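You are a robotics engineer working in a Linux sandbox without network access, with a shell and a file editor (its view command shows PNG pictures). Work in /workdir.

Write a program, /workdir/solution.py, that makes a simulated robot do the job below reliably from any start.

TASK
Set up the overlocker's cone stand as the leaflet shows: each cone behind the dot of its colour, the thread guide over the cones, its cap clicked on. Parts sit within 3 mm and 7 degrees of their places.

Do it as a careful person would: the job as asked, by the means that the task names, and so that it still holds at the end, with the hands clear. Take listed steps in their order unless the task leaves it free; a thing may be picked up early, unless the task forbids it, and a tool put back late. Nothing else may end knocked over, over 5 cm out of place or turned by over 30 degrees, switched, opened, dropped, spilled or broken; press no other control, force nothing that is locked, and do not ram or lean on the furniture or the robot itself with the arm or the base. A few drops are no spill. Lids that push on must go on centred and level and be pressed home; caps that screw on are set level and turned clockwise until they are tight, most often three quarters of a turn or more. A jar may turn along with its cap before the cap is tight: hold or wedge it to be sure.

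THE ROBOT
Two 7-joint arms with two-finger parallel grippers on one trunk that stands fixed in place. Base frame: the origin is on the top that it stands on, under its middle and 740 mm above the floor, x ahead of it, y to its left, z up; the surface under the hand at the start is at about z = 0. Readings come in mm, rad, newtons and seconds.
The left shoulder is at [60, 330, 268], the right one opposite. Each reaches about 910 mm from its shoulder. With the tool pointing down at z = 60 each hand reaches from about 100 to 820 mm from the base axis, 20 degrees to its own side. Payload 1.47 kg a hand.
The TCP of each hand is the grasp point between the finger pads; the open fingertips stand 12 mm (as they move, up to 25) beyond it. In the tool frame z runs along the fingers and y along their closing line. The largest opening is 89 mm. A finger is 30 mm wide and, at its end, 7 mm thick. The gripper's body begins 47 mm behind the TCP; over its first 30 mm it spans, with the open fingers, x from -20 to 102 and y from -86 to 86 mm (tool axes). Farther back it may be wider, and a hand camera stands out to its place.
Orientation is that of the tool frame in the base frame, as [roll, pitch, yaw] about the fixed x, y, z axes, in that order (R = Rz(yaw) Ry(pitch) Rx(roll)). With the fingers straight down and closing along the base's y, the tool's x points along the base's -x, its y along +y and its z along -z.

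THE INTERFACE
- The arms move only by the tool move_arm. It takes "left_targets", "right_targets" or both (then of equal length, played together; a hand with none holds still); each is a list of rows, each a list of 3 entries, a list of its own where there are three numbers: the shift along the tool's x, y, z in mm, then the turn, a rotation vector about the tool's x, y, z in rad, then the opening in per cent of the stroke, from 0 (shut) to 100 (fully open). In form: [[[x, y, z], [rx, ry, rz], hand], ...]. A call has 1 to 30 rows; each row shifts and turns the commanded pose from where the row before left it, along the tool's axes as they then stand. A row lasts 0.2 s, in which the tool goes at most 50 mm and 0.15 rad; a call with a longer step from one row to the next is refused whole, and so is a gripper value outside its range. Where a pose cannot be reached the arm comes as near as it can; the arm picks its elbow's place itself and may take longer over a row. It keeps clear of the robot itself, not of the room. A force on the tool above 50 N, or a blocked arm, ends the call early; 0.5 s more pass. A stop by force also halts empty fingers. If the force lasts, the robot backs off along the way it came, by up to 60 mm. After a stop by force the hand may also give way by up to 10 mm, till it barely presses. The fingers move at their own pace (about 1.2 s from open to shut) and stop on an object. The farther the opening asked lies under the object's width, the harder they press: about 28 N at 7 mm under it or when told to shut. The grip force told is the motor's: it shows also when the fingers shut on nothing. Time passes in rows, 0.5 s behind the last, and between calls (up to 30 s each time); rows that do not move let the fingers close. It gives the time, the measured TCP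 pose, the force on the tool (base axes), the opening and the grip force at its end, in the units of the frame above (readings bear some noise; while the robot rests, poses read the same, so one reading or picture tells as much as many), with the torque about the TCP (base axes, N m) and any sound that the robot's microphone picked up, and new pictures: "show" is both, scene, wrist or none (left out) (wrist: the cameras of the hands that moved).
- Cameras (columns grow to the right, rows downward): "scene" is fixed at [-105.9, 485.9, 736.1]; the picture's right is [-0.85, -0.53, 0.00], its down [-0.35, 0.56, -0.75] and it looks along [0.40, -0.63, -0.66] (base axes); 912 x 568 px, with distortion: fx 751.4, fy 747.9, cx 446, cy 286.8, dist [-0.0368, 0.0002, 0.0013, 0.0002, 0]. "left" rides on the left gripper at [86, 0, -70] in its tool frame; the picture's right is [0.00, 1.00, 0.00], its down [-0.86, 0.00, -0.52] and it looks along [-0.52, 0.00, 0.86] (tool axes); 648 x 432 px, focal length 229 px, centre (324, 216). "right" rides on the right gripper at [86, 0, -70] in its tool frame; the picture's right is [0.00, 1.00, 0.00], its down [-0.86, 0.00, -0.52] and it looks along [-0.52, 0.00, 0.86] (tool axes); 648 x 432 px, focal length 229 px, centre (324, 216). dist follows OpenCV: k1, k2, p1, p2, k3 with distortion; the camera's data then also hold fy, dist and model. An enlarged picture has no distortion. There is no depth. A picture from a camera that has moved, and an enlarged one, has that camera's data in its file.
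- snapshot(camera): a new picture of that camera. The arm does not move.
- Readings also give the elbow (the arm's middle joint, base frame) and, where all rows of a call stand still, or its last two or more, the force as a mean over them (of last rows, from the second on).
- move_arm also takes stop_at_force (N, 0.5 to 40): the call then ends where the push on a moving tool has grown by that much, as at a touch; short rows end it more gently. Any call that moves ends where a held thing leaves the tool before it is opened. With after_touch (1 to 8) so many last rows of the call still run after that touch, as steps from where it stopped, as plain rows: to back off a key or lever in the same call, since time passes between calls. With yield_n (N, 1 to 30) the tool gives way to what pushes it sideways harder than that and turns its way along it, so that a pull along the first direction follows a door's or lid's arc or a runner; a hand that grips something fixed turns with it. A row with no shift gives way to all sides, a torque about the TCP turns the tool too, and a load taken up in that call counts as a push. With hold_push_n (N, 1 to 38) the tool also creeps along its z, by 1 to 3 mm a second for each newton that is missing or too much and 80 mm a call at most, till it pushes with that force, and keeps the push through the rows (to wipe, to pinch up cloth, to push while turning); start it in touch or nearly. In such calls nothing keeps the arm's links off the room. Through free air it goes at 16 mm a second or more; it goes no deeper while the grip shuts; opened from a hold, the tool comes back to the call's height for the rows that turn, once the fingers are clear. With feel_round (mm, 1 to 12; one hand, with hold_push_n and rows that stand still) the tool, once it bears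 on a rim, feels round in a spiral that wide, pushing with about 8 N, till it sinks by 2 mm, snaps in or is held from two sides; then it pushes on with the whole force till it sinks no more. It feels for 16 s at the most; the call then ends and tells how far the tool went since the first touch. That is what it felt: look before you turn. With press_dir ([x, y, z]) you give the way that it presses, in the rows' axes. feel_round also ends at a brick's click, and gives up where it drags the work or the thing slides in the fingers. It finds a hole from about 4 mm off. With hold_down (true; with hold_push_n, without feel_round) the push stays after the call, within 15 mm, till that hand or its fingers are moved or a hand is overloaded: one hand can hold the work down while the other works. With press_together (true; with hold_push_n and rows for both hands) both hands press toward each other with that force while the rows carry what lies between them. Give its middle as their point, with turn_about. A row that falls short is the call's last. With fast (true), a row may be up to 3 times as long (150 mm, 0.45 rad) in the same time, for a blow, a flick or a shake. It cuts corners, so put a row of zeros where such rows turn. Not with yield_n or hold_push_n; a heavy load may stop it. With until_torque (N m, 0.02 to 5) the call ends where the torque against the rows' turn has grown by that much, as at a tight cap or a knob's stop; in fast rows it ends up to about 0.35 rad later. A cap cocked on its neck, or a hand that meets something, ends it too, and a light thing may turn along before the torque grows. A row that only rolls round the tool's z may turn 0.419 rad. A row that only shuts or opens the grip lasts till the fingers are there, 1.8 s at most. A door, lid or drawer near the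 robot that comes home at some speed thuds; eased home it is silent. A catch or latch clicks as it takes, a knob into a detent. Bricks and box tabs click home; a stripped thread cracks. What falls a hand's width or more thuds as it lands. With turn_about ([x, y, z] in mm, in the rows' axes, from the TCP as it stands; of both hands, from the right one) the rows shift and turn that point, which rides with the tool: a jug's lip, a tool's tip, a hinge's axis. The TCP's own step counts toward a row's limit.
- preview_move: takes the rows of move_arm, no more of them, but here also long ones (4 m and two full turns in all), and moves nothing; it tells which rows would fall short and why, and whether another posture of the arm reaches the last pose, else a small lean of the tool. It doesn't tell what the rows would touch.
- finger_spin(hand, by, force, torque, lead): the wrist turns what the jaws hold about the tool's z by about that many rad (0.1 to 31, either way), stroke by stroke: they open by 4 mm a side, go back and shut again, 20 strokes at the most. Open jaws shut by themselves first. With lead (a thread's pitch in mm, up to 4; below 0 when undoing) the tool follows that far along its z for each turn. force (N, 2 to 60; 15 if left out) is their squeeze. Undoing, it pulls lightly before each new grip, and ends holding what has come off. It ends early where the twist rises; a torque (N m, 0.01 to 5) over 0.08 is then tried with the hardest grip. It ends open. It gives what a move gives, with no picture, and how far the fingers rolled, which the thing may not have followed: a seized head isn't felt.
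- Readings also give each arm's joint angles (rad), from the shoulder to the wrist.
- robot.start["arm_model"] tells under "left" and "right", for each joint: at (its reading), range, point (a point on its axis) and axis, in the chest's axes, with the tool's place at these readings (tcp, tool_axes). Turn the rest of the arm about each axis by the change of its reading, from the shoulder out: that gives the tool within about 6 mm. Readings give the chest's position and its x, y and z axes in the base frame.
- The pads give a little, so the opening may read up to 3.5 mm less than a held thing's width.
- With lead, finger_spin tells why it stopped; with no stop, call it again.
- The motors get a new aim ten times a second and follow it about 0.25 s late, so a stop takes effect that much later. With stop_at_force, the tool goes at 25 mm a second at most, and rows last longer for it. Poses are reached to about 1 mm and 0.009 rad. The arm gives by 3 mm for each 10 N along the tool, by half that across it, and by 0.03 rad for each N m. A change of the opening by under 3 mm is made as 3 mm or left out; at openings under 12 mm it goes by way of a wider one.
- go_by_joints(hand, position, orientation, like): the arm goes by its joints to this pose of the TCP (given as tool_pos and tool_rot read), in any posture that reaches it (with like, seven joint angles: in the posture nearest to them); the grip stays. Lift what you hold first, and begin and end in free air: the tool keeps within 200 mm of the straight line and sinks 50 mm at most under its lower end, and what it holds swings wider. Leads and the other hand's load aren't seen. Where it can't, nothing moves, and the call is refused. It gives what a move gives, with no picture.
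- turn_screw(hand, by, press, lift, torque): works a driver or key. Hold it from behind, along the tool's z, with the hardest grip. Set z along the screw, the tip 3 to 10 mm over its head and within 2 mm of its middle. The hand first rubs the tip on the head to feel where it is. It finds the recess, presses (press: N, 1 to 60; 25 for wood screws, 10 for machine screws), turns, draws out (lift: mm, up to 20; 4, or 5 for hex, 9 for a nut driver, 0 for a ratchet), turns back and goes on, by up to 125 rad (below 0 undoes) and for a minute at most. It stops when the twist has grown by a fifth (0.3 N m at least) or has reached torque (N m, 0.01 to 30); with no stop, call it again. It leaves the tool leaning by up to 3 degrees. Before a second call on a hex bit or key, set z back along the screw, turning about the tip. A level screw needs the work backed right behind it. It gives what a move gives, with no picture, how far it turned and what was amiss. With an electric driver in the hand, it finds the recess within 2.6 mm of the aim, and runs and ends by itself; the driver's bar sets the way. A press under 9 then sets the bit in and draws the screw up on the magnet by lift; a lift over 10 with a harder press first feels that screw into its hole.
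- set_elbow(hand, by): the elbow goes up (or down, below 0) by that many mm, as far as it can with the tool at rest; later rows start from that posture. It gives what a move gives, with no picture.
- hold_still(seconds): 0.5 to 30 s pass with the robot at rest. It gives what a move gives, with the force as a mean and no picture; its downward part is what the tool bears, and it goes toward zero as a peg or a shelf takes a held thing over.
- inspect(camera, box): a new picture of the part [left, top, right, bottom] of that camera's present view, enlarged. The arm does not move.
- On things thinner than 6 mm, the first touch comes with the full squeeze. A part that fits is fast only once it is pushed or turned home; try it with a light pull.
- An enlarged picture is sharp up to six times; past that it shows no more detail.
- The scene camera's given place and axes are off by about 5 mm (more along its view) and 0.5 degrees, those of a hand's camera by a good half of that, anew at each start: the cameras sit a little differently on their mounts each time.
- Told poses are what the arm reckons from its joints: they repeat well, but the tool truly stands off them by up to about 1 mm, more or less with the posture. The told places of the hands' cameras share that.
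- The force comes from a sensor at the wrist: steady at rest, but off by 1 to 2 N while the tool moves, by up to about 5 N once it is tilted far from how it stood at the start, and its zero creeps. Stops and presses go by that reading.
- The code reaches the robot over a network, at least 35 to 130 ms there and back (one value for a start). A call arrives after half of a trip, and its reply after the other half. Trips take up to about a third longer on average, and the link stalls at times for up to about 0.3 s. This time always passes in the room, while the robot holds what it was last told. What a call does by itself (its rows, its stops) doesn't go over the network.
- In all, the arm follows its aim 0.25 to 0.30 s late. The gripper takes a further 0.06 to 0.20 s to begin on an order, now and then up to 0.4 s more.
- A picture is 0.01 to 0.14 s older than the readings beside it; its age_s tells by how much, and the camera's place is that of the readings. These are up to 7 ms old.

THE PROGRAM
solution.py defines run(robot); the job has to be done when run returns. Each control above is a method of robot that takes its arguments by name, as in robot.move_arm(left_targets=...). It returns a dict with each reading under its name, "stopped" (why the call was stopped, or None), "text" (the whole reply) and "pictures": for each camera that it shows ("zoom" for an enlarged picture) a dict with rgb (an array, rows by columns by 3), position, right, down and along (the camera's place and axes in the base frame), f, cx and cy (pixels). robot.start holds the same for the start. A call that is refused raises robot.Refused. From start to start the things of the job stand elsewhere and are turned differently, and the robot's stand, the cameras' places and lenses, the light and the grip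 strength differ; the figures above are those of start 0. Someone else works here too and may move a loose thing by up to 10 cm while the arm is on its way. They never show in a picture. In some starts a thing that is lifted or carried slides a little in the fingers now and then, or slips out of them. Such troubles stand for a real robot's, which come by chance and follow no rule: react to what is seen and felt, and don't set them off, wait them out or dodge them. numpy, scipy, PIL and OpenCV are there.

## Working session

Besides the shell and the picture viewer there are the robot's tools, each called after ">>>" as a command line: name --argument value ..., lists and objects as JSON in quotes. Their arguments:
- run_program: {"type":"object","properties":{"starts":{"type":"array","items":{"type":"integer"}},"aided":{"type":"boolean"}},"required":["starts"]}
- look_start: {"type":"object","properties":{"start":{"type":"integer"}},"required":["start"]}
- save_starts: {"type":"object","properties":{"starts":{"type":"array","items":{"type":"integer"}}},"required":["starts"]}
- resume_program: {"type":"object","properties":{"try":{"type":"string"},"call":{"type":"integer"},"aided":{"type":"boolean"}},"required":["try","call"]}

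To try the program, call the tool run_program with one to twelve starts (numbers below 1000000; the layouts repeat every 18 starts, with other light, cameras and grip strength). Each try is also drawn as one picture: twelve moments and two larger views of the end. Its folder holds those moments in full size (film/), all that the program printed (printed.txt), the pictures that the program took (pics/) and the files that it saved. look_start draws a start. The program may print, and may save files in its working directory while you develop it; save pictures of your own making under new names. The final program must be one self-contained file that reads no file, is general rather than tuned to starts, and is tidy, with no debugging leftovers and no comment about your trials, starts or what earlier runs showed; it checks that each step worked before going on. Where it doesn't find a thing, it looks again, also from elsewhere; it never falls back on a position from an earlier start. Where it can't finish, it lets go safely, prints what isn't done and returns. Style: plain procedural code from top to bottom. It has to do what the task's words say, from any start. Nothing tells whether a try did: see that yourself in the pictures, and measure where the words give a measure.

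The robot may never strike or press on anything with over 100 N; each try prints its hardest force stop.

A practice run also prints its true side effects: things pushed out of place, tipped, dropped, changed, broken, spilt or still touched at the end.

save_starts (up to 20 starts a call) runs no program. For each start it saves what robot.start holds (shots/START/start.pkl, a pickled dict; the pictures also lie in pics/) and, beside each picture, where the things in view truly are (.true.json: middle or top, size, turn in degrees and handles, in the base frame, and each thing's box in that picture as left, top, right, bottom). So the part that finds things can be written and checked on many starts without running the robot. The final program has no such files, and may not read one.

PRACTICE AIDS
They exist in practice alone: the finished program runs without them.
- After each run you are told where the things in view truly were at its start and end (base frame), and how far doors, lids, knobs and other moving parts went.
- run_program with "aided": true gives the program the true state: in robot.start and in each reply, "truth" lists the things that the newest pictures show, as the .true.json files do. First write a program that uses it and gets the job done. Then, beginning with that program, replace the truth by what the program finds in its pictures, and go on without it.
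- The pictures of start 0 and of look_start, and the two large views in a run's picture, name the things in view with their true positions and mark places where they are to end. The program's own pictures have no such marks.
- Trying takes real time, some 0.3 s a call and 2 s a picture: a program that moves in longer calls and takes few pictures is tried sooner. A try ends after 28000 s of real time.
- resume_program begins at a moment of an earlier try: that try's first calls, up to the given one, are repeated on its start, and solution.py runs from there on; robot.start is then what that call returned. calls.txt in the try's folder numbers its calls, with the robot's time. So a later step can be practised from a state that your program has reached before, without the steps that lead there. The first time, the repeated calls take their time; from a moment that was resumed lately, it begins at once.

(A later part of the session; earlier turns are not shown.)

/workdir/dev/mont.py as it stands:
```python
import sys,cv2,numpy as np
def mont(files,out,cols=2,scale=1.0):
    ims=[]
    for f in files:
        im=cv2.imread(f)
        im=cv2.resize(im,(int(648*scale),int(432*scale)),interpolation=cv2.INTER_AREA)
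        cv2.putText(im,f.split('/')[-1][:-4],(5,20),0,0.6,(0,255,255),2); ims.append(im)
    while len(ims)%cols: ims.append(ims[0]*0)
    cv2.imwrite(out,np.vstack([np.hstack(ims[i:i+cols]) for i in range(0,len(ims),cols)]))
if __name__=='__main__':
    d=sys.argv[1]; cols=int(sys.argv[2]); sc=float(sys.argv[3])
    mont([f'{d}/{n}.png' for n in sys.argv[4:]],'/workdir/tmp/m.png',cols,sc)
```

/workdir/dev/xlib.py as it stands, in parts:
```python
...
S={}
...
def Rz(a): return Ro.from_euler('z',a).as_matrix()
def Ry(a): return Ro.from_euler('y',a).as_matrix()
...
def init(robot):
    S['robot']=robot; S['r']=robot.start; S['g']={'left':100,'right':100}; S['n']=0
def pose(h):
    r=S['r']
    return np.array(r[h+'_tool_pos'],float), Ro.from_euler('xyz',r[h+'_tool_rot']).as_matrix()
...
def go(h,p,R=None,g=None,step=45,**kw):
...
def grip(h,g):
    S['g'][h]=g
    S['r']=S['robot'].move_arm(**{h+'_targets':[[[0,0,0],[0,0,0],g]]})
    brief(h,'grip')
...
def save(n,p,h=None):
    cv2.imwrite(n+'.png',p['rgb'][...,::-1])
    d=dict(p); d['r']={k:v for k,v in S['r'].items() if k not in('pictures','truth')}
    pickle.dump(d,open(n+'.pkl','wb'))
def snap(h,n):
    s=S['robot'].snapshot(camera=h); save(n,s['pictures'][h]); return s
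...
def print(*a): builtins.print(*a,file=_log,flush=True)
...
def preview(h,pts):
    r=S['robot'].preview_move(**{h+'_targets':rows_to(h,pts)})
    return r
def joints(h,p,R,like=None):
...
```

>>> run_program --starts '[0]' --aided true

```text
start 0: the program ran to its end; ended at 19 s after 34 calls; force stops 0; side effects: none; picture: runs/004_start0/film.png
truly, at the start (base frame, mm): spool pin middle [182.0, 173.0, 59.0], turned -90.0 degrees; felt cushion middle [29.0, -429.0, 5.0], turned -20.0 degrees; cone holder middle [282.0, -415.0, 28.0], turned -90.0 degrees; yellow overlock cone middle [372.0, 45.0, 65.0], turned -90.0 degrees; spool pin middle [182.0, 121.0, 59.0], turned -90.0 degrees; felt cushion middle [38.0, -582.0, 5.0], turned 135.0 degrees; cone holder middle [327.0, -611.0, 28.0], turned -95.0 degrees; green overlock cone middle [272.0, 145.0, 65.0], turned -90.0 degrees; spool pin middle [182.0, 69.0, 59.0], turned -90.0 degrees; felt cushion middle [235.0, -604.0, 14.0], turned -71.0 degrees; cone holder middle [353.0, -419.0, 28.0], turned -76.0 degrees; blue overlock cone middle [372.0, 145.0, 65.0], turned -90.0 degrees; spool pin middle [182.0, 17.0, 59.0], turned -90.0 degrees; felt cushion middle [282.0, -503.0, 14.0], turned -90.0 degrees; cone holder middle [350.0, -526.0, 28.0], turned -109.0 degrees; red overlock cone middle [272.0, 45.0, 65.0], turned -90.0 degrees
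truly, at the end (base frame, mm): spool pin middle [182.0, 173.0, 59.0], turned -90.0 degrees; felt cushion middle [29.0, -429.0, 5.0], turned -20.0 degrees; cone holder middle [282.0, -415.0, 28.0], turned -90.0 degrees; yellow overlock cone middle [372.0, 45.0, 65.0], turned -90.0 degrees; spool pin middle [182.0, 121.0, 59.0], turned -90.0 degrees; felt cushion middle [38.0, -582.0, 5.0], turned 135.0 degrees; cone holder middle [327.0, -611.0, 28.0], turned -95.0 degrees; green overlock cone middle [272.0, 145.0, 65.0], turned -90.0 degrees; spool pin middle [182.0, 69.0, 59.0], turned -90.0 degrees; felt cushion middle [235.0, -604.0, 14.0], turned -71.0 degrees; cone holder middle [353.0, -419.0, 28.0], turned -76.0 degrees; blue overlock cone middle [372.0, 145.0, 65.0], turned -90.0 degrees; spool pin middle [182.0, 17.0, 59.0], turned -90.0 degrees; felt cushion middle [282.0, -503.0, 14.0], turned -90.0 degrees; cone holder middle [350.0, -526.0, 28.0], turned -109.0 degrees; red overlock cone middle [272.0, 45.0, 65.0], turned -90.0 degrees
```

```bash
cd /workdir; d=$(ls -d runs/* | tail -1); cut -c1-700 $d/log.txt
```

```text
['spool pin', 'felt cushion', 'cone holder', 'yellow overlock cone', 'spool pin', 'felt cushion', 'cone holder', 'green overlock cone', 'spool pin', 'felt cushion', 'cone holder', 'blue overlock cone', 'spool pin', 'felt cushion', 'cone holder', 'red overlock cone']
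['spool pin', 'felt cushion', 'cone holder', 'yellow overlock cone', 'spool pin', 'felt cushion', 'cone holder', 'green overlock cone', 'spool pin', 'felt cushion', 'cone holder', 'blue overlock cone', 'spool pin', 'felt cushion', 'cone holder', 'red overlock cone']
['spool pin', 'felt cushion', 'cone holder', 'yellow overlock cone', 'spool pin', 'felt cushion', 'cone holder', 'green overlock cone', 'spool pin', 'felt cushion', 'cone holder', 'blue overlock cone', 'spool pin', 'felt cushion', 'cone holder', 'red overlock cone']
['spool pin', 'felt cushion', 'cone holder', 'yellow overlock cone', 'spool pin', 'felt cushion', 'cone holder', 'green overlock cone', 'spool pin', 'felt cushion', 'cone holder', 'blue overlock cone', 'spool pin', 'felt cushion', 'cone holder', 'red overlock cone']
go [ 400. -200.  260.] right t 2.0 [399.3, -200.0, 259.5] [-3.142, 0.002, 3.142] F [0.1, 0.0, 0.0] T [0.02, 0.01, 0.0] w 88.8 0.1 STOP None {}
go [ 400. -200.  260.] right t 2.9 [401.1, -200.3, 260.6] [-3.142, 0.002, -3.14] F [0.2, 0.0, -0.1] T [0.0, 0.02, 0.0] w 88.8 0.0 STOP None {}
go [ 400. -200.  260.] right t 3.8 [399.6, -200.2, 259.0] [-3.136, -0.005, -3.141] F [0.2, -0.2, 0.0] T [0.03, 0.03, 0.0] w 88.8 0.0 STOP None {}
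go [ 400. -200.  260.] right t 4.7 [399.7, -199.8, 260.7] [3.141, 0.002, -3.141] F [0.1, -0.2, 0.1] T [0.04, 0.01, 0.0] w 88.8 0.1 STOP None {}
go [ 400. -200.  260.] right t 5.6 [399.7, -199.8, 260.5] [3.141, 0.002, -3.141] F [0.2, -0.1, 0.0] T [0.02, 0.03, 0.0] w 88.8 0.0 STOP None {}
zero right t 6.5 [399.7, -199.8, 260.6] [3.141, 0.002, -3.141] F [0.2, -0.2, 0.1] T [0.03, 0.03, 0.0] w 88.8 0.1 STOP None {}
zero right t 7.4 [399.7, -199.8, 260.6] [3.141, 0.002, -3.141] F [0.2, -0.3, 0.1] T [0.03, 0.02, 0.0] w 88.8 0.0 STOP None {}
zero right t 8.3 [399.7, -199.8, 260.6] [3.141, 0.002, -3.141] F [0.1, -0.3, 0.0] T [0.05, 0.02, 0.0] w 88.8 0.1 STOP None {}
x+.3 right t 9.3 [399.7, -199.8, 260.6] [3.141, 0.002, -3.141] F [0.0, -0.2, -0.1] T [0.04, 0.0, 0.0] w 88.8 0.0 STOP None {}
x+.3 right t 10.2 [399.7, -199.8, 260.6] [3.141, 0.002, -3.141] F [0.0, -0.1, -0.1] T [0.02, 0.01, 0.0] w 88.8 0.0 STOP None {}
x+.3 right t 11.2 [399.7, -199.8, 260.6] [3.141, 0.002, -3.141] F [0.1, -0.2, -0.1] T [0.04, 0.01, 0.0] w 88.8 0.0 STOP None {}
x+.3 right t 12.1 [399.7, -199.8, 260.6] [3.141, 0.002, -3.141] F [0.2, -0.2, -0.2] T [0.03, 0.02, 0.01] w 88.8 0.0 STOP None {}
x-.3 right t 13.0 [399.7, -199.8, 260.6] [3.141, 0.002, -3.141] F [0.2, -0.2, -0.1] T [0.03, 0.02, 0.0] w 88.8 0.1 STOP None {}
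x-.3 right t 13.9 [399.7, -199.8, 260.6] [3.141, 0.002, -3.141] F [0.0, -0.2, -0.1] T [0.03, 0.0, 0.0] w 88.8 0.0 STOP None {}
x-.3 right t 14.8 [399.7, -199.8, 260.6] [3.141, 0.002, -3.141] F [0.1, -0.1, 0.0] T [0.01, 0.01, 0.01] w 88.8 0.0 STOP None {}
x-.3 right t 15.8 [399.7, -199.8, 260.6] [3.141, 0.002, -3.141] F [0.2, -0.2, -0.1] T [0.03, 0.02, 0.0] w 88.8 0.1 STOP None {}
still right t 17.4 [399.7, -199.8, 260.6] [3.141, 0.002, -3.141] F [0.1, 0.0, -0.1] T [0.01, 0.01, 0.0] w 88.8 0.0 STOP None {}
red -0.8 right hand would fall short: row 4 (row 4: joint 2, 4 at its end (1 is at the shoulder); short by 41.0 mm and 0.0 rad; another posture of the arm reaches the last pose) ['stopped', 'text', 'right hand would fall short', 'truth', 'pictures']
red -1.57 right hand would fall short: row 4 (row 4: joint 2, 4 at its end (1 is at the shoulder); short by 41.0 mm and 0.0 rad; no clear posture reaches the last pose from here; it does with the tool turned by [0.0, 0.262, 0.0] rad about the base axes) ['stopped', 'text', 'right hand would fall short', 'truth', 'pictures']
red -2.3 right hand would fall short: row 4 (row 4: joint 2, 4 at its end (1 is at the shoulder); short by 41.0 mm and 0.0 rad; another posture of the arm reaches the last pose) ['stopped', 'text', 'right hand would fall short', 'truth', 'pictures']
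red -3.0 right hand would fall short: row 4 (row 4: joint 2, 4 at its end (1 is at the shoulder); short by 41.0 mm and 0.0 rad; another posture of the arm reaches the last pose) ['stopped', 'text', 'right hand would fall short', 'truth', 'pictures']
felt -1.9 0 right hand would fall short: row 3, 4 (row 3: the arm would meet the robot's body; short by 79.0 mm and 0.0 rad; no clear posture reaches the last pose from here)
felt -1.9 0.2 right hand would fall short: row 3, 4 (row 3: the arm would meet the robot's body; short by 52.0 mm and 0.0 rad; no clear posture reaches the last pose from here; it does with the tool turned by [0.489, -0.175, 0.0] rad about the base axes)
felt -1.9 0.4 right hand would fall short: row 3, 4 (row 3: the arm would meet the robot's body; short by 33.0 mm and 0.0 rad; no clear posture reaches the last pose from here; it does with the tool turned by [0.244, -0.087, 0.0] rad about the base axes)
felt -3.4 0 right hand would fall short: row 3, 4 (row 3: the arm would meet the robot's body; short by 72.0 mm and 0.0 rad; no clear posture reaches the last pose from here)
felt -3.4 0.2 right hand would fall short: row 3, 4 (row 3: the arm would meet the robot's body; short by 42.0 mm and 0.0 rad; no clear posture reaches the last pose from here)
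felt -3.4 0.4 right hand would fall short: row 3, 4 (row 3: the arm would meet the robot's body; short by 22.0 mm and 0.0 rad; no clear posture reaches the last pose from here)
felt -5.0 0 right hand would fall short: row 3, 4 (row 3: joint 2, 4 at its end (1 is at the shoulder); short by 30.0 mm and 0.0 rad; no clear posture reaches the last pose from here; it does with the tool turned by [0.227, 0.122, 0.0] rad about the base axes)
felt -5.0 0.2 right hand would fall short: row 3, 4 (row 3: the arm would meet the robot's body; short by 15.0 mm and 0.0 rad; another posture of the arm reaches the last pose)
felt -5.0 0.4 every row is in reach
```

```bash
cd /workdir; cat > dev/x3.py <<'E'
def run(robot):
    init(robot)
    h='right'
    np.set_printoptions(precision=2,suppress=True,linewidth=150)
    go(h,[400,-200,260],D)
    ref=[pose(h)]
    acc=np.zeros(6)
    def mv(rows,tag,**kw):
        p0,R0=pose(h)
        S['r']=robot.move_arm(right_targets=[[list(map(float,r[:3])),list(map(float,r[3:])) if len(r)>3 else [0,0,0],100] for r in rows],**kw)
        for r in rows: acc[:len(r)]+=r
        p,R=pose(h); pr,Rr=ref[0]
        print(tag,'step',R0.T@(p-p0),'cum err',Rr.T@(p-pr)-acc[:3],'rot mrad',1000*(Ro.from_matrix(Rr.T@R).as_rotvec()-acc[3:]),S['r']['time'])
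    for i in range(10): mv([[0.3,0,0]],'.3')
    for i in range(6): mv([[0.6,0,0]],'.6')
    for i in range(6): mv([[-1,0,0]],'-1')
    for i in range(6): mv([[0,1,0]],'y1')
    for i in range(4): mv([[0,0,1]],'z1')
    for i in range(4): mv([[0,0,-3]],'z-3')
    for i in range(6): mv([[5,0,0],[-5,0,0]],'bf')
    for i in range(6): mv([[0,0,-20],[0,0,0],[0,0,20]],'ud')
    for i in range(3): mv([[0,0,-20],[0,0,0],[0,0,20],[0,0,0],[0,0,0],[0,0,0]],'ud wait')
    for i in range(4): mv([[0,0,5]],'zs',stop_at_force=5)
    for i in range(4): mv([[0,0,0,0,0.003,0]],'r3')
    for i in range(4): mv([[0,0,0,0,-0.01,0]],'r10')
E
cat dev/xlib.py dev/x3.py > solution.py
```

```text
(no output)
```

>>> run_program --starts '[16]'

```text
start 16: the program ran to its end; ended at 62 s after 64 calls; force stops 0; side effects: none; picture: runs/005_start16/film.png
truly, at the start (base frame, mm): spool pin middle [232.0, 323.0, 59.0], turned -90.0 degrees; felt cushion middle [266.0, -258.0, 14.0], turned -168.0 degrees; cone holder middle [443.0, -216.0, 28.0], turned 165.0 degrees; yellow overlock cone middle [408.0, 208.0, 65.0], turned -176.0 degrees; spool pin middle [232.0, 271.0, 59.0], turned -90.0 degrees; felt cushion middle [210.0, -349.0, 14.0], turned 140.0 degrees; cone holder middle [324.0, -461.0, 28.0], turned -2.0 degrees; green overlock cone middle [308.0, 308.0, 65.0], turned -2.0 degrees; spool pin middle [232.0, 219.0, 59.0], turned -90.0 degrees; felt cushion middle [215.0, -446.0, 14.0], turned 169.0 degrees; cone holder middle [427.0, -283.0, 28.0], turned 96.0 degrees; blue overlock cone middle [402.0, 301.0, 65.0], turned -84.0 degrees; spool pin middle [232.0, 167.0, 59.0], turned -90.0 degrees; felt cushion middle [332.0, -353.0, 14.0], turned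 -90.0 degrees; cone holder middle [461.0, -380.0, 28.0], turned 44.0 degrees; red overlock cone middle [322.0, 195.0, 65.0], turned -90.0 degrees
truly, at the end (base frame, mm): spool pin middle [232.0, 323.0, 59.0], turned -90.0 degrees; felt cushion middle [266.0, -258.0, 14.0], turned -168.0 degrees; cone holder middle [443.0, -216.0, 28.0], turned 165.0 degrees; yellow overlock cone middle [408.0, 208.0, 65.0], turned -176.0 degrees; spool pin middle [232.0, 271.0, 59.0], turned -90.0 degrees; felt cushion middle [210.0, -349.0, 14.0], turned 140.0 degrees; cone holder middle [324.0, -461.0, 28.0], turned -2.0 degrees; green overlock cone middle [308.0, 308.0, 65.0], turned -2.0 degrees; spool pin middle [232.0, 219.0, 59.0], turned -90.0 degrees; felt cushion middle [215.0, -446.0, 14.0], turned 169.0 degrees; cone holder middle [427.0, -283.0, 28.0], turned 96.0 degrees; blue overlock cone middle [402.0, 301.0, 65.0], turned -84.0 degrees; spool pin middle [232.0, 167.0, 59.0], turned -90.0 degrees; felt cushion middle [332.0, -353.0, 14.0], turned -90.0 degrees; cone holder middle [461.0, -380.0, 28.0], turned 44.0 degrees; red overlock cone middle [322.0, 195.0, 65.0], turned -90.0 degrees
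```

```bash
cd /workdir; d=$(ls -d runs/* | tail -1); cut -c1-700 $d/log.txt
```

```text
go [ 400. -200.  260.] right t 2.8 [400.1, -198.9, 259.4] [-3.141, 0.0, 3.142] F [0.6, 0.6, -0.4] T [-0.1, 0.09, 0.0] w 88.9 0.2 STOP None {}
.3 step [ 0.6 -0.8 -0.4] cum err [ 0.3 -0.8 -0.4] rot mrad [0. 0. 0.] 4.5
.3 step [0.  0.  0.1] cum err [ 0.  -0.8 -0.3] rot mrad [0. 0. 0.] 5.3
.3 step [0. 0. 0.] cum err [-0.3 -0.8 -0.3] rot mrad [0. 0. 0.] 6.1
.3 step [ 0.6 -0.8 -0.1] cum err [ 0.  -1.6 -0.4] rot mrad [0. 0. 0.] 6.9
.3 step [0.9 0.6 0.3] cum err [ 0.6 -1.  -0.1] rot mrad [0. 0. 0.] 7.7
.3 step [-0.1 -0.1  0.1] cum err [ 0.2 -1.1  0. ] rot mrad [0. 0. 0.] 8.6
.3 step [0. 0. 0.] cum err [-0.1 -1.1  0. ] rot mrad [0. 0. 0.] 9.4
.3 step [0. 0. 0.] cum err [-0.4 -1.1  0. ] rot mrad [0. 0. 0.] 10.2
.3 step [ 1.5 -0.1 -0.3] cum err [ 0.8 -1.2 -0.3] rot mrad [0. 0. 0.] 11.0
.3 step [0.  0.  0.1] cum err [ 0.5 -1.2 -0.2] rot mrad [0. 0. 0.] 11.8
.6 step [0. 0. 0.] cum err [-0.1 -1.2 -0.2] rot mrad [0. 0. 0.] 12.6
.6 step [ 0.8  0.8 -0.1] cum err [ 0.1 -0.4 -0.3] rot mrad [0. 0. 0.] 13.5
.6 step [ 0.9 -1.   0.2] cum err [ 0.4 -1.4 -0.1] rot mrad [0. 0. 0.] 14.3
.6 step [-0.1  0.1 -0. ] cum err [-0.3 -1.3 -0.1] rot mrad [0. 0. 0.] 15.1
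.6 step [ 1.2 -0.2  0.1] cum err [ 0.3 -1.5  0. ] rot mrad [0. 0. 0.] 15.9
.6 step [-0.1 -0.  -0.1] cum err [-0.4 -1.5 -0.1] rot mrad [0. 0. 0.] 16.7
-1 step [0. 0. 0.] cum err [ 0.6 -1.5 -0.1] rot mrad [0. 0. 0.] 17.6
-1 step [-1.3  0.2 -0.1] cum err [ 0.3 -1.3 -0.2] rot mrad [0. 0. 0.] 18.4
-1 step [-1.6  0.1  0.1] cum err [-0.3 -1.2 -0.1] rot mrad [0. 0. 0.] 19.2
-1 step [ 0.1  0.  -0. ] cum err [ 0.8 -1.2 -0.1] rot mrad [0. 0. 0.] 20.0
-1 step [-1.4  0.4  0.2] cum err [ 0.4 -0.8  0.1] rot mrad [0. 0. 0.] 20.8
-1 step [-1.4 -0.  -0.1] cum err [ 0.  -0.8  0. ] rot mrad [0. 0. 0.] 21.6
y1 step [ 0.  -0.  -0.1] cum err [ 0.  -1.8 -0.1] rot mrad [0. 0. 0.] 22.4
y1 step [-0.   1.4  0.1] cum err [-0.  -1.4 -0. ] rot mrad [0. 0. 0.] 23.3
y1 step [ 0.3  1.8 -0.9] cum err [ 0.3 -0.6 -0.9] rot mrad [0. 0. 0.] 24.1
y1 step [-0.7  0.3  0.3] cum err [-0.4 -1.3 -0.6] rot mrad [0. 0. 0.] 24.9
y1 step [ 0.8  1.1 -0.1] cum err [ 0.4 -1.2 -0.7] rot mrad [0. 0. 0.] 25.7
y1 step [ 0.1  1.3 -0.2] cum err [ 0.5 -0.9 -0.9] rot mrad [0. 0. 0.] 26.5
z1 step [-0.1  0.   1.1] cum err [ 0.4 -0.9 -0.8] rot mrad [0. 0. 0.] 27.4
z1 step [0.3 0.2 1.3] cum err [ 0.7 -0.7 -0.5] rot mrad [0. 0. 0.] 28.2
z1 step [-0.3 -0.1  1.2] cum err [ 0.4 -0.8 -0.3] rot mrad [0. 0. 0.] 29.0
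z1 step [ 0.  -0.3  0.9] cum err [ 0.4 -1.1 -0.4] rot mrad [0. 0. 0.] 29.8
z-3 step [ 0.3 -0.  -2.9] cum err [ 0.7 -1.1 -0.3] rot mrad [0. 0. 0.] 30.6
z-3 step [ 0. -0. -3.] cum err [ 0.7 -1.1 -0.3] rot mrad [0. 0. 0.] 31.5
z-3 step [-0.6 -0.4 -3.1] cum err [ 0.1 -1.5 -0.4] rot mrad [0. 0. 0.] 32.3
z-3 step [ 0.5  0.4 -3.4] cum err [ 0.6 -1.1 -0.8] rot mrad [0. 0. 0.] 33.1
bf step [-0.5 -0.   0.1] cum err [ 0.1 -1.1 -0.7] rot mrad [0. 0. 0.] 34.1
bf step [ 0.2 -0.3  0. ] cum err [ 0.3 -1.4 -0.7] rot mrad [0. 0. 0.] 35.1
bf step [-0.2  0.1 -0.1] cum err [ 0.1 -1.3 -0.8] rot mrad [0. 0. 0.] 36.1
bf step [ 0.2 -0.1  0.2] cum err [ 0.3 -1.4 -0.6] rot mrad [0. 0. 0.] 37.2
bf step [ 0.1 -0.1  0. ] cum err [ 0.4 -1.5 -0.6] rot mrad [0. 0. 0.] 38.2
bf step [ 0.1 -0.  -0.2] cum err [ 0.5 -1.5 -0.8] rot mrad [0. 0. 0.] 39.2
ud step [-0.4  0.3 -0.5] cum err [ 0.1  -1.21 -1.3 ] rot mrad [0. 0. 0.] 40.4
ud step [ 0.3 -0.4  1. ] cum err [ 0.4 -1.6 -0.3] rot mrad [0. 0. 0.] 41.6
ud step [-0.4  0.5 -0.4] cum err [-0.  -1.1 -0.7] rot mrad [0. 0. 0.] 42.9
ud step [ 0.6 -0.1  0.3] cum err [ 0.6 -1.2 -0.4] rot mrad [0. 0. 0.] 44.1
ud step [-0.7  0.4 -0.4] cum err [-0.1  -0.81 -0.8 ] rot mrad [0. 0. 0.] 45.3
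ud step [ 0.2 -1.1  0.1] cum err [ 0.1 -1.9 -0.7] rot mrad [0. 0. 0.] 46.5
ud wait step [0.4 0.2 0.4] cum err [ 0.5 -1.7 -0.3] rot mrad [0. 0. 0.] 48.3
ud wait step [-0.2 -0.  -0.4] cum err [ 0.3 -1.7 -0.7] rot mrad [0. 0. 0.] 50.1
ud wait step [-0.3  0.6  0.1] cum err [-0.  -1.1 -0.6] rot mrad [0. 0. 0.] 52.0
zs step [0.2 0.2 5.4] cum err [ 0.2 -0.9 -0.2] rot mrad [ 0.  2. -0.] 52.8
zs step [-0.21  0.    4.1 ] cum err [-0.  -0.9 -1.1] rot mrad [0. 0. 0.] 53.6
zs step [-0.2  0.   5.3] cum err [-0.2 -0.9 -0.8] rot mrad [0. 0. 0.] 54.4
zs step [ 0.6 -0.7  5.4] cum err [ 0.4  -1.59 -0.4 ] rot mrad [0. 0. 0.] 55.2
r3 step [-0.   0.1 -0.3] cum err [ 0.4  -1.49 -0.7 ] rot mrad [ 0. -3.  0.] 56.0
r3 step [0. 0. 0.] cum err [ 0.4  -1.49 -0.7 ] rot mrad [ 0. -6.  0.] 56.9
r3 step [-0.1  0.1 -0.1] cum err [ 0.3  -1.39 -0.8 ] rot mrad [-1.    3.   -0.19] 57.7
r3 step [-0.  -0.1  0.2] cum err [ 0.3  -1.49 -0.6 ] rot mrad [ 1.  -0.  -0.2] 58.5
r10 step [-0.6   0.7   0.19] cum err [-0.3  -0.79 -0.4 ] rot mrad [-1.19 -2.    1.  ] 59.3
r10 step [ 0.1 -0.1 -0. ] cum err [-0.2  -0.89 -0.4 ] rot mrad [-2.18 -4.    0.99] 60.1
r10 step [ 0.1  0.1 -0. ] cum err [-0.1  -0.79 -0.4 ] rot mrad [-2.18  6.    0.99] 60.9
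r10 step [ 0.2 -0.1 -0. ] cum err [ 0.1  -0.89 -0.4 ] rot mrad [-2.17  3.    0.99] 61.8
```

```bash
cd /workdir; cat >> dev/xlib.py <<'E'
BASE={'left':np.array([60.,330]),'right':np.array([60.,-330])}
def azim(h,p): return np.arctan2(p[1]-BASE[h][1],p[0]-BASE[h][0])
def like(h,p,psi,flip=0):
    az=azim(h,p); r=np.hypot(*(np.array(p[:2])-BASE[h])); wr=r+(76 if flip else -76); wz=p[2]+247-268
    d=np.hypot(wr,wz); a,b=297.7,351.2
    g=np.arccos(np.clip((a*a+b*b-d*d)/(2*a*b),-1,1)); al=np.arccos(np.clip((a*a+d*d-b*b)/(2*a*d),-1,1))
    q2=np.arctan2(wr,wz)-al-0.1773; q4=np.pi-g+0.4; q6=np.pi-q2-q4
    q7=(az-psi+(np.pi if flip else 0))%(2*np.pi)-np.pi
    s=1 if h=='right' else -1
    return [s*az,q2,0,q4,2.85*flip,-q6 if flip else q6,s*q7]
def q(h): print('   q',S['r'][h+'_joint angles'],S['r'][h+'_elbow'])
E
cat > dev/x4.py <<'E'
def run(robot):
    init(robot)
    h='left'; p=[330,520,320]; joints(h,p,Rz(-0.8)@D,like(h,p,-0.8))
    h='right'
    p=np.array([300,-100,300.]); sc=robot.start['pictures']['scene']
    v=p-sc['position']; v/=np.linalg.norm(v)
    z=np.array([0,0,-1.]); z=z-v*(v@z); z/=np.linalg.norm(z)
    def shot(n):
        p_,R_=pose(h); c=p_-R_[:,2]*100-sc['position']; u=sc['cx']+sc['f']*(c@sc['right'])/(c@sc['along']); w=sc['cy']+sc['f']*(c@sc['down'])/(c@sc['along'])
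        s=robot.inspect(camera='scene',box=[int(u-240),max(0,int(w-150)),int(u+240),max(0,int(w-150))+300]); save(n,s['pictures']['zoom'])
    p=np.array([330,-100,220.])
    R=np.array([np.cross(v,z),v,z]).T
    joints(h,p,R); shot('side100')
    R=np.array([v,np.cross(z,v),z]).T
    joints(h,p,R); shot('front100'); grip(h,62); shot('front62'); grip(h,25); shot('front25'); grip(h,100)
    p=[210,-170,230]
    for i,psi in enumerate([-0.1,-1.2,-2.4,-3.6,-4.8]):
        if i==0: joints(h,p,Rz(psi)@D,like(h,p,psi))
        else: go(h,p,Rz(psi)@D); q(h)
        snap(h,'calR%d'%i)
    p=[330,-420,320]; go(h,[300,-200,320],Rz(-3)@D);go(h,p,Rz(-2)@D); q(h)
    print(like(h,p,-1.5,1))
    joints(h,p,Rz(-1.5)@D,like(h,p,-1.5,1))
    for p,psi in [([220,-290,200],-1.5),([210,-290,140],-1.5),([210,-290,70],-1.5),([210,-290,70],-2.2),([210,-290,220],-1.5),([260,-70,220],-0.5),([260,130,240],0),([260,-70,220],-0.5),([300,-500,220],-1),([484,-617,220],-1),([484,-617,70],-1),([300,-600,150],-2),([40,-560,150],-3.3)]:
        go(h,p,Rz(psi)@D); q(h)
    snap('scene','flip')
    a=np.arctan2(-99,-31)
    for rel in (-1.2,-1.57,-2.0,-2.4,-2.7,-2.9,-3.14):
      for tilt in (0,0.1,0.2,0.3):
        R=Rz(a)@Ry(tilt)@Rz(rel)@D
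        r=preview(h,[([0,-560,150],R),([29,-429,80],R),([29,-429,24],R)]); print('felt',rel,tilt,r['text'][:170])
    h='left'
    p=[210,-170,230]
    go(h,[330,200,320],Rz(-2)@D);q(h)
    for i,psi in enumerate([-2.0,-3.2,-4.4,-5.6,-6.8]):
        go(h,p,Rz(psi)@D); q(h)
        snap(h,'calL%d'%i)
E
cat dev/xlib.py dev/x4.py > solution.py
```

```text
(no output)
```

>>> run_program --starts '[0]'

```text
start 0: the program ran to its end; ended at 89 s after 76 calls; force stops 0; side effects: none; picture: runs/006_start0/film.png
truly, at the start (base frame, mm): spool pin middle [182.0, 173.0, 59.0], turned -90.0 degrees; felt cushion middle [29.0, -429.0, 5.0], turned -20.0 degrees; cone holder middle [282.0, -415.0, 28.0], turned -90.0 degrees; yellow overlock cone middle [372.0, 45.0, 65.0], turned -90.0 degrees; spool pin middle [182.0, 121.0, 59.0], turned -90.0 degrees; felt cushion middle [38.0, -582.0, 5.0], turned 135.0 degrees; cone holder middle [327.0, -611.0, 28.0], turned -95.0 degrees; green overlock cone middle [272.0, 145.0, 65.0], turned -90.0 degrees; spool pin middle [182.0, 69.0, 59.0], turned -90.0 degrees; felt cushion middle [235.0, -604.0, 14.0], turned -71.0 degrees; cone holder middle [353.0, -419.0, 28.0], turned -76.0 degrees; blue overlock cone middle [372.0, 145.0, 65.0], turned -90.0 degrees; spool pin middle [182.0, 17.0, 59.0], turned -90.0 degrees; felt cushion middle [282.0, -503.0, 14.0], turned -90.0 degrees; cone holder middle [350.0, -526.0, 28.0], turned -109.0 degrees; red overlock cone middle [272.0, 45.0, 65.0], turned -90.0 degrees
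truly, at the end (base frame, mm): spool pin middle [182.0, 173.0, 59.0], turned -90.0 degrees; felt cushion middle [29.0, -429.0, 5.0], turned -20.0 degrees; cone holder middle [282.0, -415.0, 28.0], turned -90.0 degrees; yellow overlock cone middle [372.0, 45.0, 65.0], turned -90.0 degrees; spool pin middle [182.0, 121.0, 59.0], turned -90.0 degrees; felt cushion middle [38.0, -582.0, 5.0], turned 135.0 degrees; spool pin middle [182.0, 69.0, 59.0], turned -90.0 degrees; felt cushion middle [235.0, -604.0, 14.0], turned -71.0 degrees; cone holder middle [353.0, -419.0, 28.0], turned -76.0 degrees; blue overlock cone middle [372.0, 145.0, 65.0], turned -90.0 degrees; spool pin middle [182.0, 17.0, 59.0], turned -90.0 degrees; felt cushion middle [282.0, -503.0, 14.0], turned -90.0 degrees; red overlock cone middle [272.0, 45.0, 65.0], turned -90.0 degrees; thick mast middle [357.0, -35.0, 92.0], turned -90.0 degrees; thin mast middle [307.0, -355.0, 66.0], turned -90.0 degrees; thread guide middle [364.0, -200.0, 28.0], turned -90.0 degrees
```

```bash
cd /workdir; d=$(ls -d runs/* | tail -1); sed -e 's/ F \[.*STOP/ /' -e 's/right hand would fall short//' $d/log.txt | cut -c1-170
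```

```text
joints [330 520 320] left t 5.4 [330.0, 519.3, 319.5] [-3.14, -0.004, 2.339]  None {}
   q [-0.602, -0.508, -0.005, 2.253, -0.005, 1.398, 1.733] [-19.8, 275.1, 550.0]
joints [ 330. -100.  220.] right t 8.6 [330.3, -100.4, 219.4] [-2.588, 0.002, 0.604]  None {}
   q [0.106, -0.316, 0.253, 2.426, 0.646, 1.258, -0.541] [16.0, -321.1, 561.7]
joints [ 330. -100.  220.] right t 11.5 [330.2, -100.5, 219.6] [3.142, 0.553, -0.965]  None {}
   q [0.0, -0.328, 0.349, 2.424, 0.672, 1.279, 1.005] [12.0, -312.1, 561.1]
grip right t 13.2 [330.2, -100.2, 219.7] [3.142, 0.553, -0.963]  None {}
grip right t 14.9 [330.2, -100.2, 219.7] [3.142, 0.553, -0.963]  None {}
grip right t 17.0 [330.2, -100.2, 219.7] [3.142, 0.553, -0.963]  None {}
joints [ 210 -170  230] right t 21.5 [210.1, -170.2, 229.6] [3.14, 0.002, 3.042]  None {}
   q [0.808, -0.953, 0.007, 2.759, 0.005, 1.333, -2.232] [-83.9, -481.0, 479.9]
go [ 210. -170.  230.] right t 24.0 [210.0, -169.5, 230.7] [-3.138, 0.004, 1.94]  None {}
   q [0.501, -0.974, 0.244, 2.744, 0.204, 1.365, -1.344] [-133.9, -421.0, 474.8]
go [ 210. -170.  230.] right t 26.7 [210.0, -170.6, 229.4] [-3.138, 0.0, 0.74]  None {}
   q [0.175, -1.08, 0.466, 2.735, 0.415, 1.45, -0.386] [-177.2, -348.0, 447.8]
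go [ 210. -170.  230.] right t 29.3 [210.0, -170.0, 230.3] [-3.14, -0.003, -0.459]  None {}
   q [-0.152, -1.265, 0.646, 2.704, 0.613, 1.618, 0.565] [-198.8, -258.0, 396.2]
go [ 210. -170.  230.] right t 32.0 [209.8, -170.3, 230.5] [3.138, 0.005, -1.653]  None {}
   q [-0.464, -1.496, 0.726, 2.665, 0.764, 1.854, 1.513] [-182.9, -169.0, 328.9]
go [ 300. -200.  320.] right t 35.5 [300.4, -199.8, 320.1] [3.139, 0.004, 0.141]  None {}
go [ 330. -420.  320.] right t 37.8 [328.7, -420.3, 320.1] [3.136, -0.005, 1.139]  None {}
   q [-0.077, -0.693, -0.176, 2.363, -0.108, 1.456, -1.34] [-88.1, -328.0, 526.9]
[np.float64(-0.3217505543966422), np.float64(-0.14569252937058252), 0, np.float64(1.9350638627954568), 2.85, np.float64(-1.3522213201649187), np.float64(1.178249445603357
joints [ 330 -420  320] right t 44.0 [330.3, -420.0, 320.5] [-3.137, -0.002, 1.643]  None {}
   q [0.199, -0.159, -0.449, 1.93, 3.072, -1.36, 1.269] [65.0, -352.2, 564.9]
go [ 220. -290.  200.] right t 45.8 [219.6, -290.0, 198.9] [3.136, 0.003, 1.639]  None {}
   q [0.461, -0.513, -0.136, 2.599, 3.06, -1.047, 1.885] [-24.9, -380.0, 549.0]
go [ 210. -290.  140.] right t 46.9 [210.6, -289.8, 140.0] [-3.138, -0.005, 1.639]  None {}
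   q [0.457, -0.44, -0.147, 2.73, 3.067, -0.85, 1.876] [-5.9, -371.0, 555.0]
go [ 210. -290.   70.] right t 48.0 [209.6, -290.7, 71.5] [3.142, 0.002, 1.639]  None {}
   q [0.457, -0.246, -0.157, 2.815, 3.067, -0.571, 1.871] [45.2, -346.9, 564.9]
go [ 210. -290.   70.] right t 49.8 [210.3, -289.4, 70.6] [3.137, 0.004, 0.942]  None {}
   q [0.424, -0.236, -0.119, 2.812, 3.079, -0.565, 2.559] [45.9, -343.0, 565.0]
go [ 210. -290.  220.] right t 51.5 [210.0, -290.7, 201.1] [3.138, 0.0, 1.557]  None {}
   q [0.637, -0.571, -0.234, 2.625, 2.998, -1.075, 2.091] [-26.0, -408.0, 542.0]
go [260. -70. 220.] right t 54.1 [260.2, -69.7, 219.9] [3.14, -0.002, 2.646]  None {}
   q [2.775, -0.183, -1.724, 2.021, 2.939, -1.098, 1.635] [135.9, -303.9, 555.1]
go [260. 130. 240.] right t 55.3 [259.7, -16.6, 225.5] [-3.141, -0.002, 2.777]  None {}
   q [3.065, -0.707, -1.539, 1.894, 2.416, -1.346, 2.094] [253.2, -292.1, 492.2]
go [260. -70. 220.] right t 56.4 [259.8, -70.1, 220.3] [3.137, 0.002, 2.642]  None {}
   q [2.765, -0.635, -1.382, 2.08, 2.482, -1.267, 2.15] [233.2, -342.8, 510.1]
go [ 300. -500.  220.] right t 59.9 [301.3, -499.4, 219.8] [-3.134, 0.0, 2.145]  None {}
   q [1.22, -0.901, -1.18, 2.241, 2.318, -1.424, 1.395] [31.1, -551.0, 465.8]
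go [ 484. -617.  220.] right t 62.5 [482.5, -618.4, 220.8] [3.138, -0.002, 2.138]  None {}
   q [2.044, -1.037, -1.813, 1.082, 2.154, -1.625, 0.939] [223.0, -536.9, 406.1]
go [ 484. -617.   70.] right t 64.0 [484.0, -617.1, 69.7] [3.138, -0.002, 2.138]  None {}
   q [1.979, -1.173, -1.936, 1.358, 2.053, -1.326, 1.065] [215.1, -564.9, 364.1]
go [ 300. -600.  150.] right t 66.3 [300.1, -600.2, 149.9] [3.135, 0.007, 1.143]  None {}
   q [1.26, -0.585, -1.754, 2.056, 2.468, -1.068, 1.833] [56.9, -507.0, 507.1]
go [  40. -560.  150.] right t 69.1 [39.7, -559.9, 150.6] [-3.136, 0.002, -0.16]  None {}
   q [-0.302, -0.499, -1.049, 2.515, 2.615, -0.967, 2.33] [-65.9, -338.9, 538.0]
felt -1.2 0 : row 2, 3 (row 2: the arm would meet the robot's body; short by 45.0 mm and 0.0 rad; no clear posture reaches the last pose from here)
felt -1.2 0.1 : row 2, 3 (row 2: the arm would meet the robot's body; short by 35.0 mm and 0.0 rad; no clear posture reaches the last pose from here)
felt -1.2 0.2 : row 2, 3 (row 2: the arm would meet the robot's body; short by 26.0 mm and 0.0 rad; no clear posture reaches the last pose from here)
felt -1.2 0.3 : row 2, 3 (row 2: the arm would meet the robot's body; short by 21.0 mm and 0.0 rad; no clear posture reaches the last pose from here)
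felt -1.57 0 : row 2, 3 (row 2: the arm would meet the robot's body; short by 50.0 mm and 0.0 rad; no clear posture reaches the last pose from here)
felt -1.57 0.1 : row 2, 3 (row 2: the arm would meet the robot's body; short by 41.0 mm and 0.0 rad; no clear posture reaches the last pose from here)
felt -1.57 0.2 : row 2, 3 (row 2: the arm would meet the robot's body; short by 33.0 mm and 0.0 rad; no clear posture reaches the last pose from here)
felt -1.57 0.3 : row 2, 3 (row 2: the arm would meet the robot's body; short by 22.0 mm and 0.0 rad; no clear posture reaches the last pose from here)
felt -2.0 0 : row 2, 3 (row 2: the arm would meet the robot's body; short by 40.0 mm and 0.0 rad; no clear posture reaches the last pose from here)
felt -2.0 0.1 : row 2, 3 (row 2: the arm would meet the robot's body; short by 31.0 mm and 0.0 rad; no clear posture reaches the last pose from here)
felt -2.0 0.2 : row 2, 3 (row 2: the arm would meet the robot's body; short by 22.0 mm and 0.0 rad; no clear posture reaches the last pose from here)
felt -2.0 0.3 : row 2, 3 (row 2: the arm would meet the robot's body; short by 15.0 mm and 0.0 rad; no clear posture reaches the last pose from here)
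felt -2.4 0 : row 2, 3 (row 2: the arm would meet the robot's body; short by 14.0 mm and 0.0 rad; no clear posture reaches the last pose from here; it does
felt -2.4 0.1 : row 2, 3 (row 2: the arm would meet the robot's body; short by 5.0 mm and 0.0 rad; no clear posture reaches the last pose from here)
felt -2.4 0.2 : row 2, 3 (row 2: the arm would meet the robot's body; short by 5.0 mm and 0.0 rad; no clear posture reaches the last pose from here; it does 
felt -2.4 0.3 : row 2, 3 (row 2: the arm would meet the robot's body; short by 5.0 mm and 0.0 rad; no clear posture reaches the last pose from here; it does 
felt -2.7 0 : row 2, 3 (row 2: the arm would meet the robot's body; short by 25.0 mm and 0.0 rad; no clear posture reaches the last pose from here; it does
felt -2.7 0.1 : row 2, 3 (row 2: the arm would meet the robot's body; short by 12.0 mm and 0.0 rad; no clear posture reaches the last pose from here; it does
felt -2.7 0.2 : row 3 (row 3: joint 5 at its end (1 is at the shoulder); short by 7.0 mm and 0.0 rad; another posture of the arm reaches the last pose)
felt -2.7 0.3 every row is in reach
felt -2.9 0 : row 2, 3 (row 2: the arm would meet the robot's body; short by 26.0 mm and 0.0 rad; no clear posture reaches the last pose from here; it does
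felt -2.9 0.1 : row 2, 3 (row 2: the arm would meet the robot's body; short by 15.0 mm and 0.0 rad; no clear posture reaches the last pose from here; it does
felt -2.9 0.2 : row 2, 3 (row 2: the arm would meet the robot's body; short by 4.0 mm and 0.0 rad; another posture of the arm reaches the last pose)
felt -2.9 0.3 every row is in reach
felt -3.14 0 : row 1, 2, 3 (row 1: joint 5, 7 at its end (1 is at the shoulder); short by 3.0 mm and 0.244 rad; no clear posture reaches the last pose from 
felt -3.14 0.1 : row 1, 2, 3 (row 1: joint 5, 7 at its end (1 is at the shoulder); short by 5.0 mm and 0.244 rad; no clear posture reaches the last pose from 
felt -3.14 0.2 : row 1, 2, 3 (row 1: joint 5, 7 at its end (1 is at the shoulder); short by 5.0 mm and 0.244 rad; another posture of the arm reaches the last 
felt -3.14 0.3 : row 1, 2, 3 (row 1: joint 5, 7 at its end (1 is at the shoulder); short by 4.0 mm and 0.244 rad; another posture of the arm reaches the last 
go [330. 200. 320.] left t 75.8 [331.6, 199.9, 320.8] [-3.14, -0.003, 1.145]  None {}
   q [-0.07, -0.667, 0.37, 2.311, 0.223, 1.466, 1.346] [-80.9, 301.0, 529.0]
go [ 210. -170.  230.] left t 79.3 [211.4, -168.8, 231.6] [3.133, 0.005, 1.141]  None {}
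   q [-0.813, -0.38, 1.936, 1.82, 0.38, 1.194, 2.147] [8.9, 205.1, 532.9]
go [ 210. -170.  230.] left t 82.7 [209.7, -170.4, 229.1] [-3.14, 0.002, -0.057]  None {}
   q [-0.962, -0.304, 2.131, 1.815, 0.279, 1.178, 1.025] [31.0, 211.1, 539.2]
go [ 210. -170.  230.] left t 85.4 [209.6, -170.5, 230.1] [-3.136, 0.002, -1.257]  None {}
   q [-1.122, -0.246, 2.328, 1.815, 0.188, 1.164, -0.112] [48.0, 217.1, 543.0]
go [ 210. -170.  230.] left t 88.1 [210.6, -169.6, 230.2] [-3.141, 0.0, -2.457]  None {}
   q [-1.227, -0.22, 2.445, 1.82, 0.154, 1.157, -1.29] [56.9, 220.9, 545.1]
go [ 210. -170.  230.] left t 89.2 [210.7, -169.6, 230.2] [-3.141, 0.0, -2.477]  None {}
   q [-1.227, -0.22, 2.445, 1.82, 0.154, 1.157, -1.309] [56.9, 220.9, 545.1]
```

```bash
cd /workdir; cat > dev/vis0.py <<'E'
import numpy as np,cv2,pickle
from scipy.spatial.transform import Rotation as Ro
def load(f):
    d=pickle.load(open(f+'.pkl','rb'))
    d['C']=np.array(d['position'],float); R=np.array([d['right'],d['down'],d['along']],float).T
    u,_,vt=np.linalg.svd(R); d['R']=u@vt
    return d
def proj(d,P):
    c=(np.asarray(P,float)-d['C'])@d['R']
    return np.stack([d['cx']+d['f']*c[...,0]/c[...,2],d['cy']+d['f']*c[...,1]/c[...,2]],-1)
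def rect(d,O,U,V,ur,vr,res,grid=10,off=0.5):
    us=np.arange(ur[0],ur[1],res); vs=np.arange(vr[0],vr[1],res)
    P=np.array(O,float)+us[None,:,None]*np.array(U)+vs[:,None,None]*np.array(V)
    m=(proj(d,P)-off).astype(np.float32)
    im=cv2.remap(np.ascontiguousarray(d['rgb'][...,::-1]),m[...,0],m[...,1],cv2.INTER_CUBIC)
    if grid:
        for g in np.arange(np.ceil(ur[0]/grid)*grid,ur[1],grid):
            x=int(round((g-ur[0])/res)); im[::3,x:x+1]=(0,0,255) if g else (255,0,0)
            if g%(2*grid)==0: cv2.putText(im,'%d'%g,(x,10),0,0.35,(0,255,255))
        for g in np.arange(np.ceil(vr[0]/grid)*grid,vr[1],grid):
            y=int(round((g-vr[0])/res)); im[y:y+1,::3]=(0,0,255) if g else (255,0,0)
            if g%(2*grid)==0: cv2.putText(im,'%d'%g,(0,y),0,0.35,(0,255,255))
    return im
def tool(d,h):
    r=d['r']; return np.array(r[h+'_tool_pos']),Ro.from_euler('xyz',r[h+'_tool_rot']).as_matrix()
E
cd dev; python3 -c "
from vis0 import *
ims=[]
for n,ax in (('side100',0),('front100',1),('front62',1),('front25',1)):
    d=load('../runs/006_start0/'+n); p,R=tool(d,'right')
    ims.append(rect(d,p,R[:,ax],R[:,2],(-120,120),(-280,45),0.55,20))
cv2.imwrite('../tmp/m.png',np.hstack(ims))
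"
```

```text
(no output)
```

View /workdir/tmp/m.png

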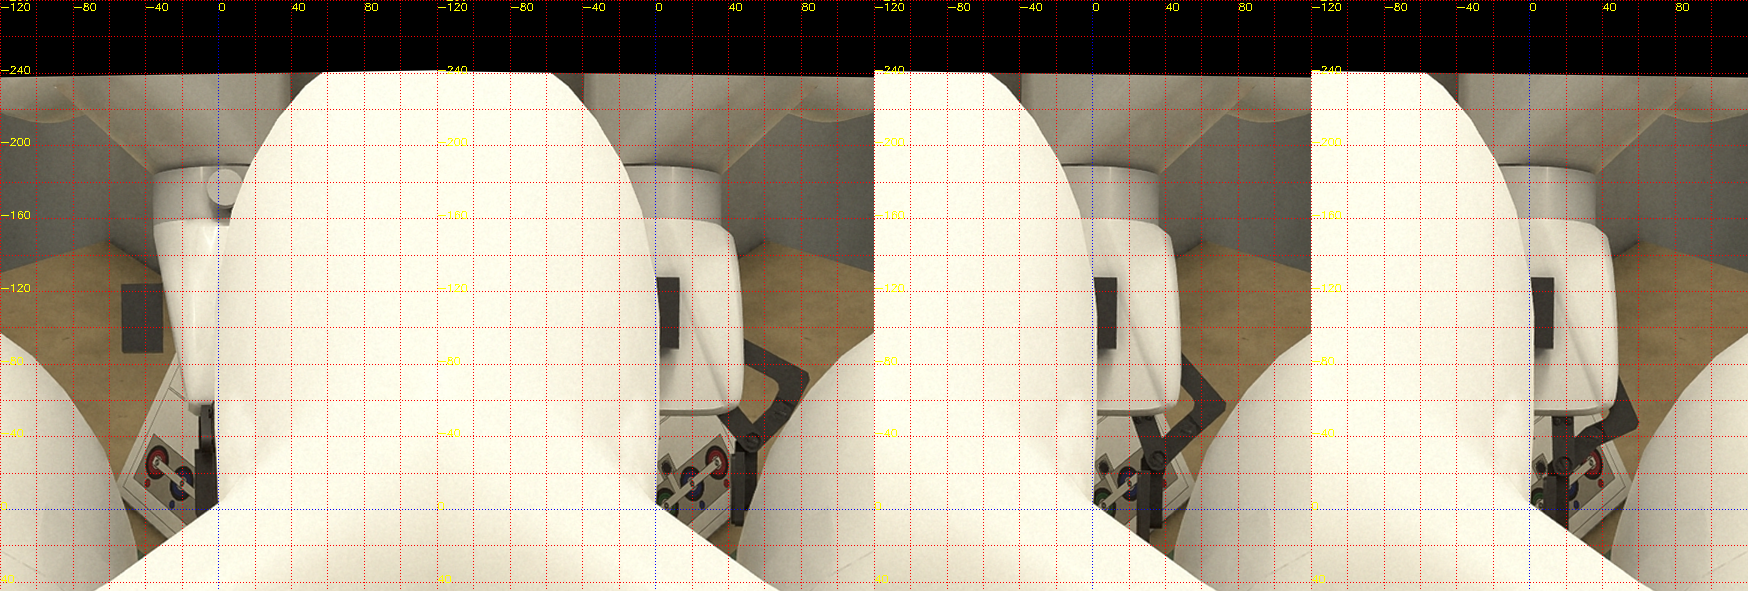

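```bash
cd /workdir/dev; python3 mont.py ../runs/006_start0 3 0.7 calR0 calR2 calR4 calL0 calL1 calL3; cat > cal0.py <<'E'
from vis0 import *
from scipy.optimize import least_squares
np.set_printoptions(precision=3,suppress=True,linewidth=150)
def centre(d,P,rad):
    # contrast-weighted centroid on the rectified plane
    P=np.array(P,float)
    for it in range(3):
        res=0.2;r=rad+6
        im=rect(d,P,(1,0,0),(0,1,0),(-r,r+.01),(-r,r+.01),res,0).astype(float)
        n=im.shape[0]; g=(np.arange(n)*res-r); X,Y=np.meshgrid(g,g); rr=np.hypot(X,Y)
        bg=np.median(im[(rr>r-1.5)&(rr<r)],0); dd=np.linalg.norm(im-bg,axis=2)
        top=np.percentile(dd[rr<r],92)
        w=(dd>top*0.5)&(rr<r)
        P=P+[X[w].mean(),Y[w].mean(),0]
    return P,np.sqrt(w.sum()*res*res/np.pi)
d=load('../runs/003_start0/plate')
for (u,v) in [(153,166),(244,166),(335,166),(426,166),(152,117),(428,117),(106,105),(473,106),(109,209),(471,209)]:
    ray=d['R']@[(u+.5-324)/228.8,(v+.5-216)/228.8,1]; print(d['C']+ray*(29-d['C'][2])/ray[2])
E
python3 cal0.py
```

```text
[ 204.784 -317.965   29.   ]
[ 204.669 -239.09    29.   ]
[ 204.555 -159.99    29.   ]
[204.439 -80.663  29.   ]
[ 163.013 -317.485   29.   ]
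[162.488 -79.8    29.   ]
[ 152.995 -356.486   29.   ]
[153.086 -41.131  29.   ]
[ 242.121 -357.529   29.   ]
[241.875 -40.249  29.   ]
```

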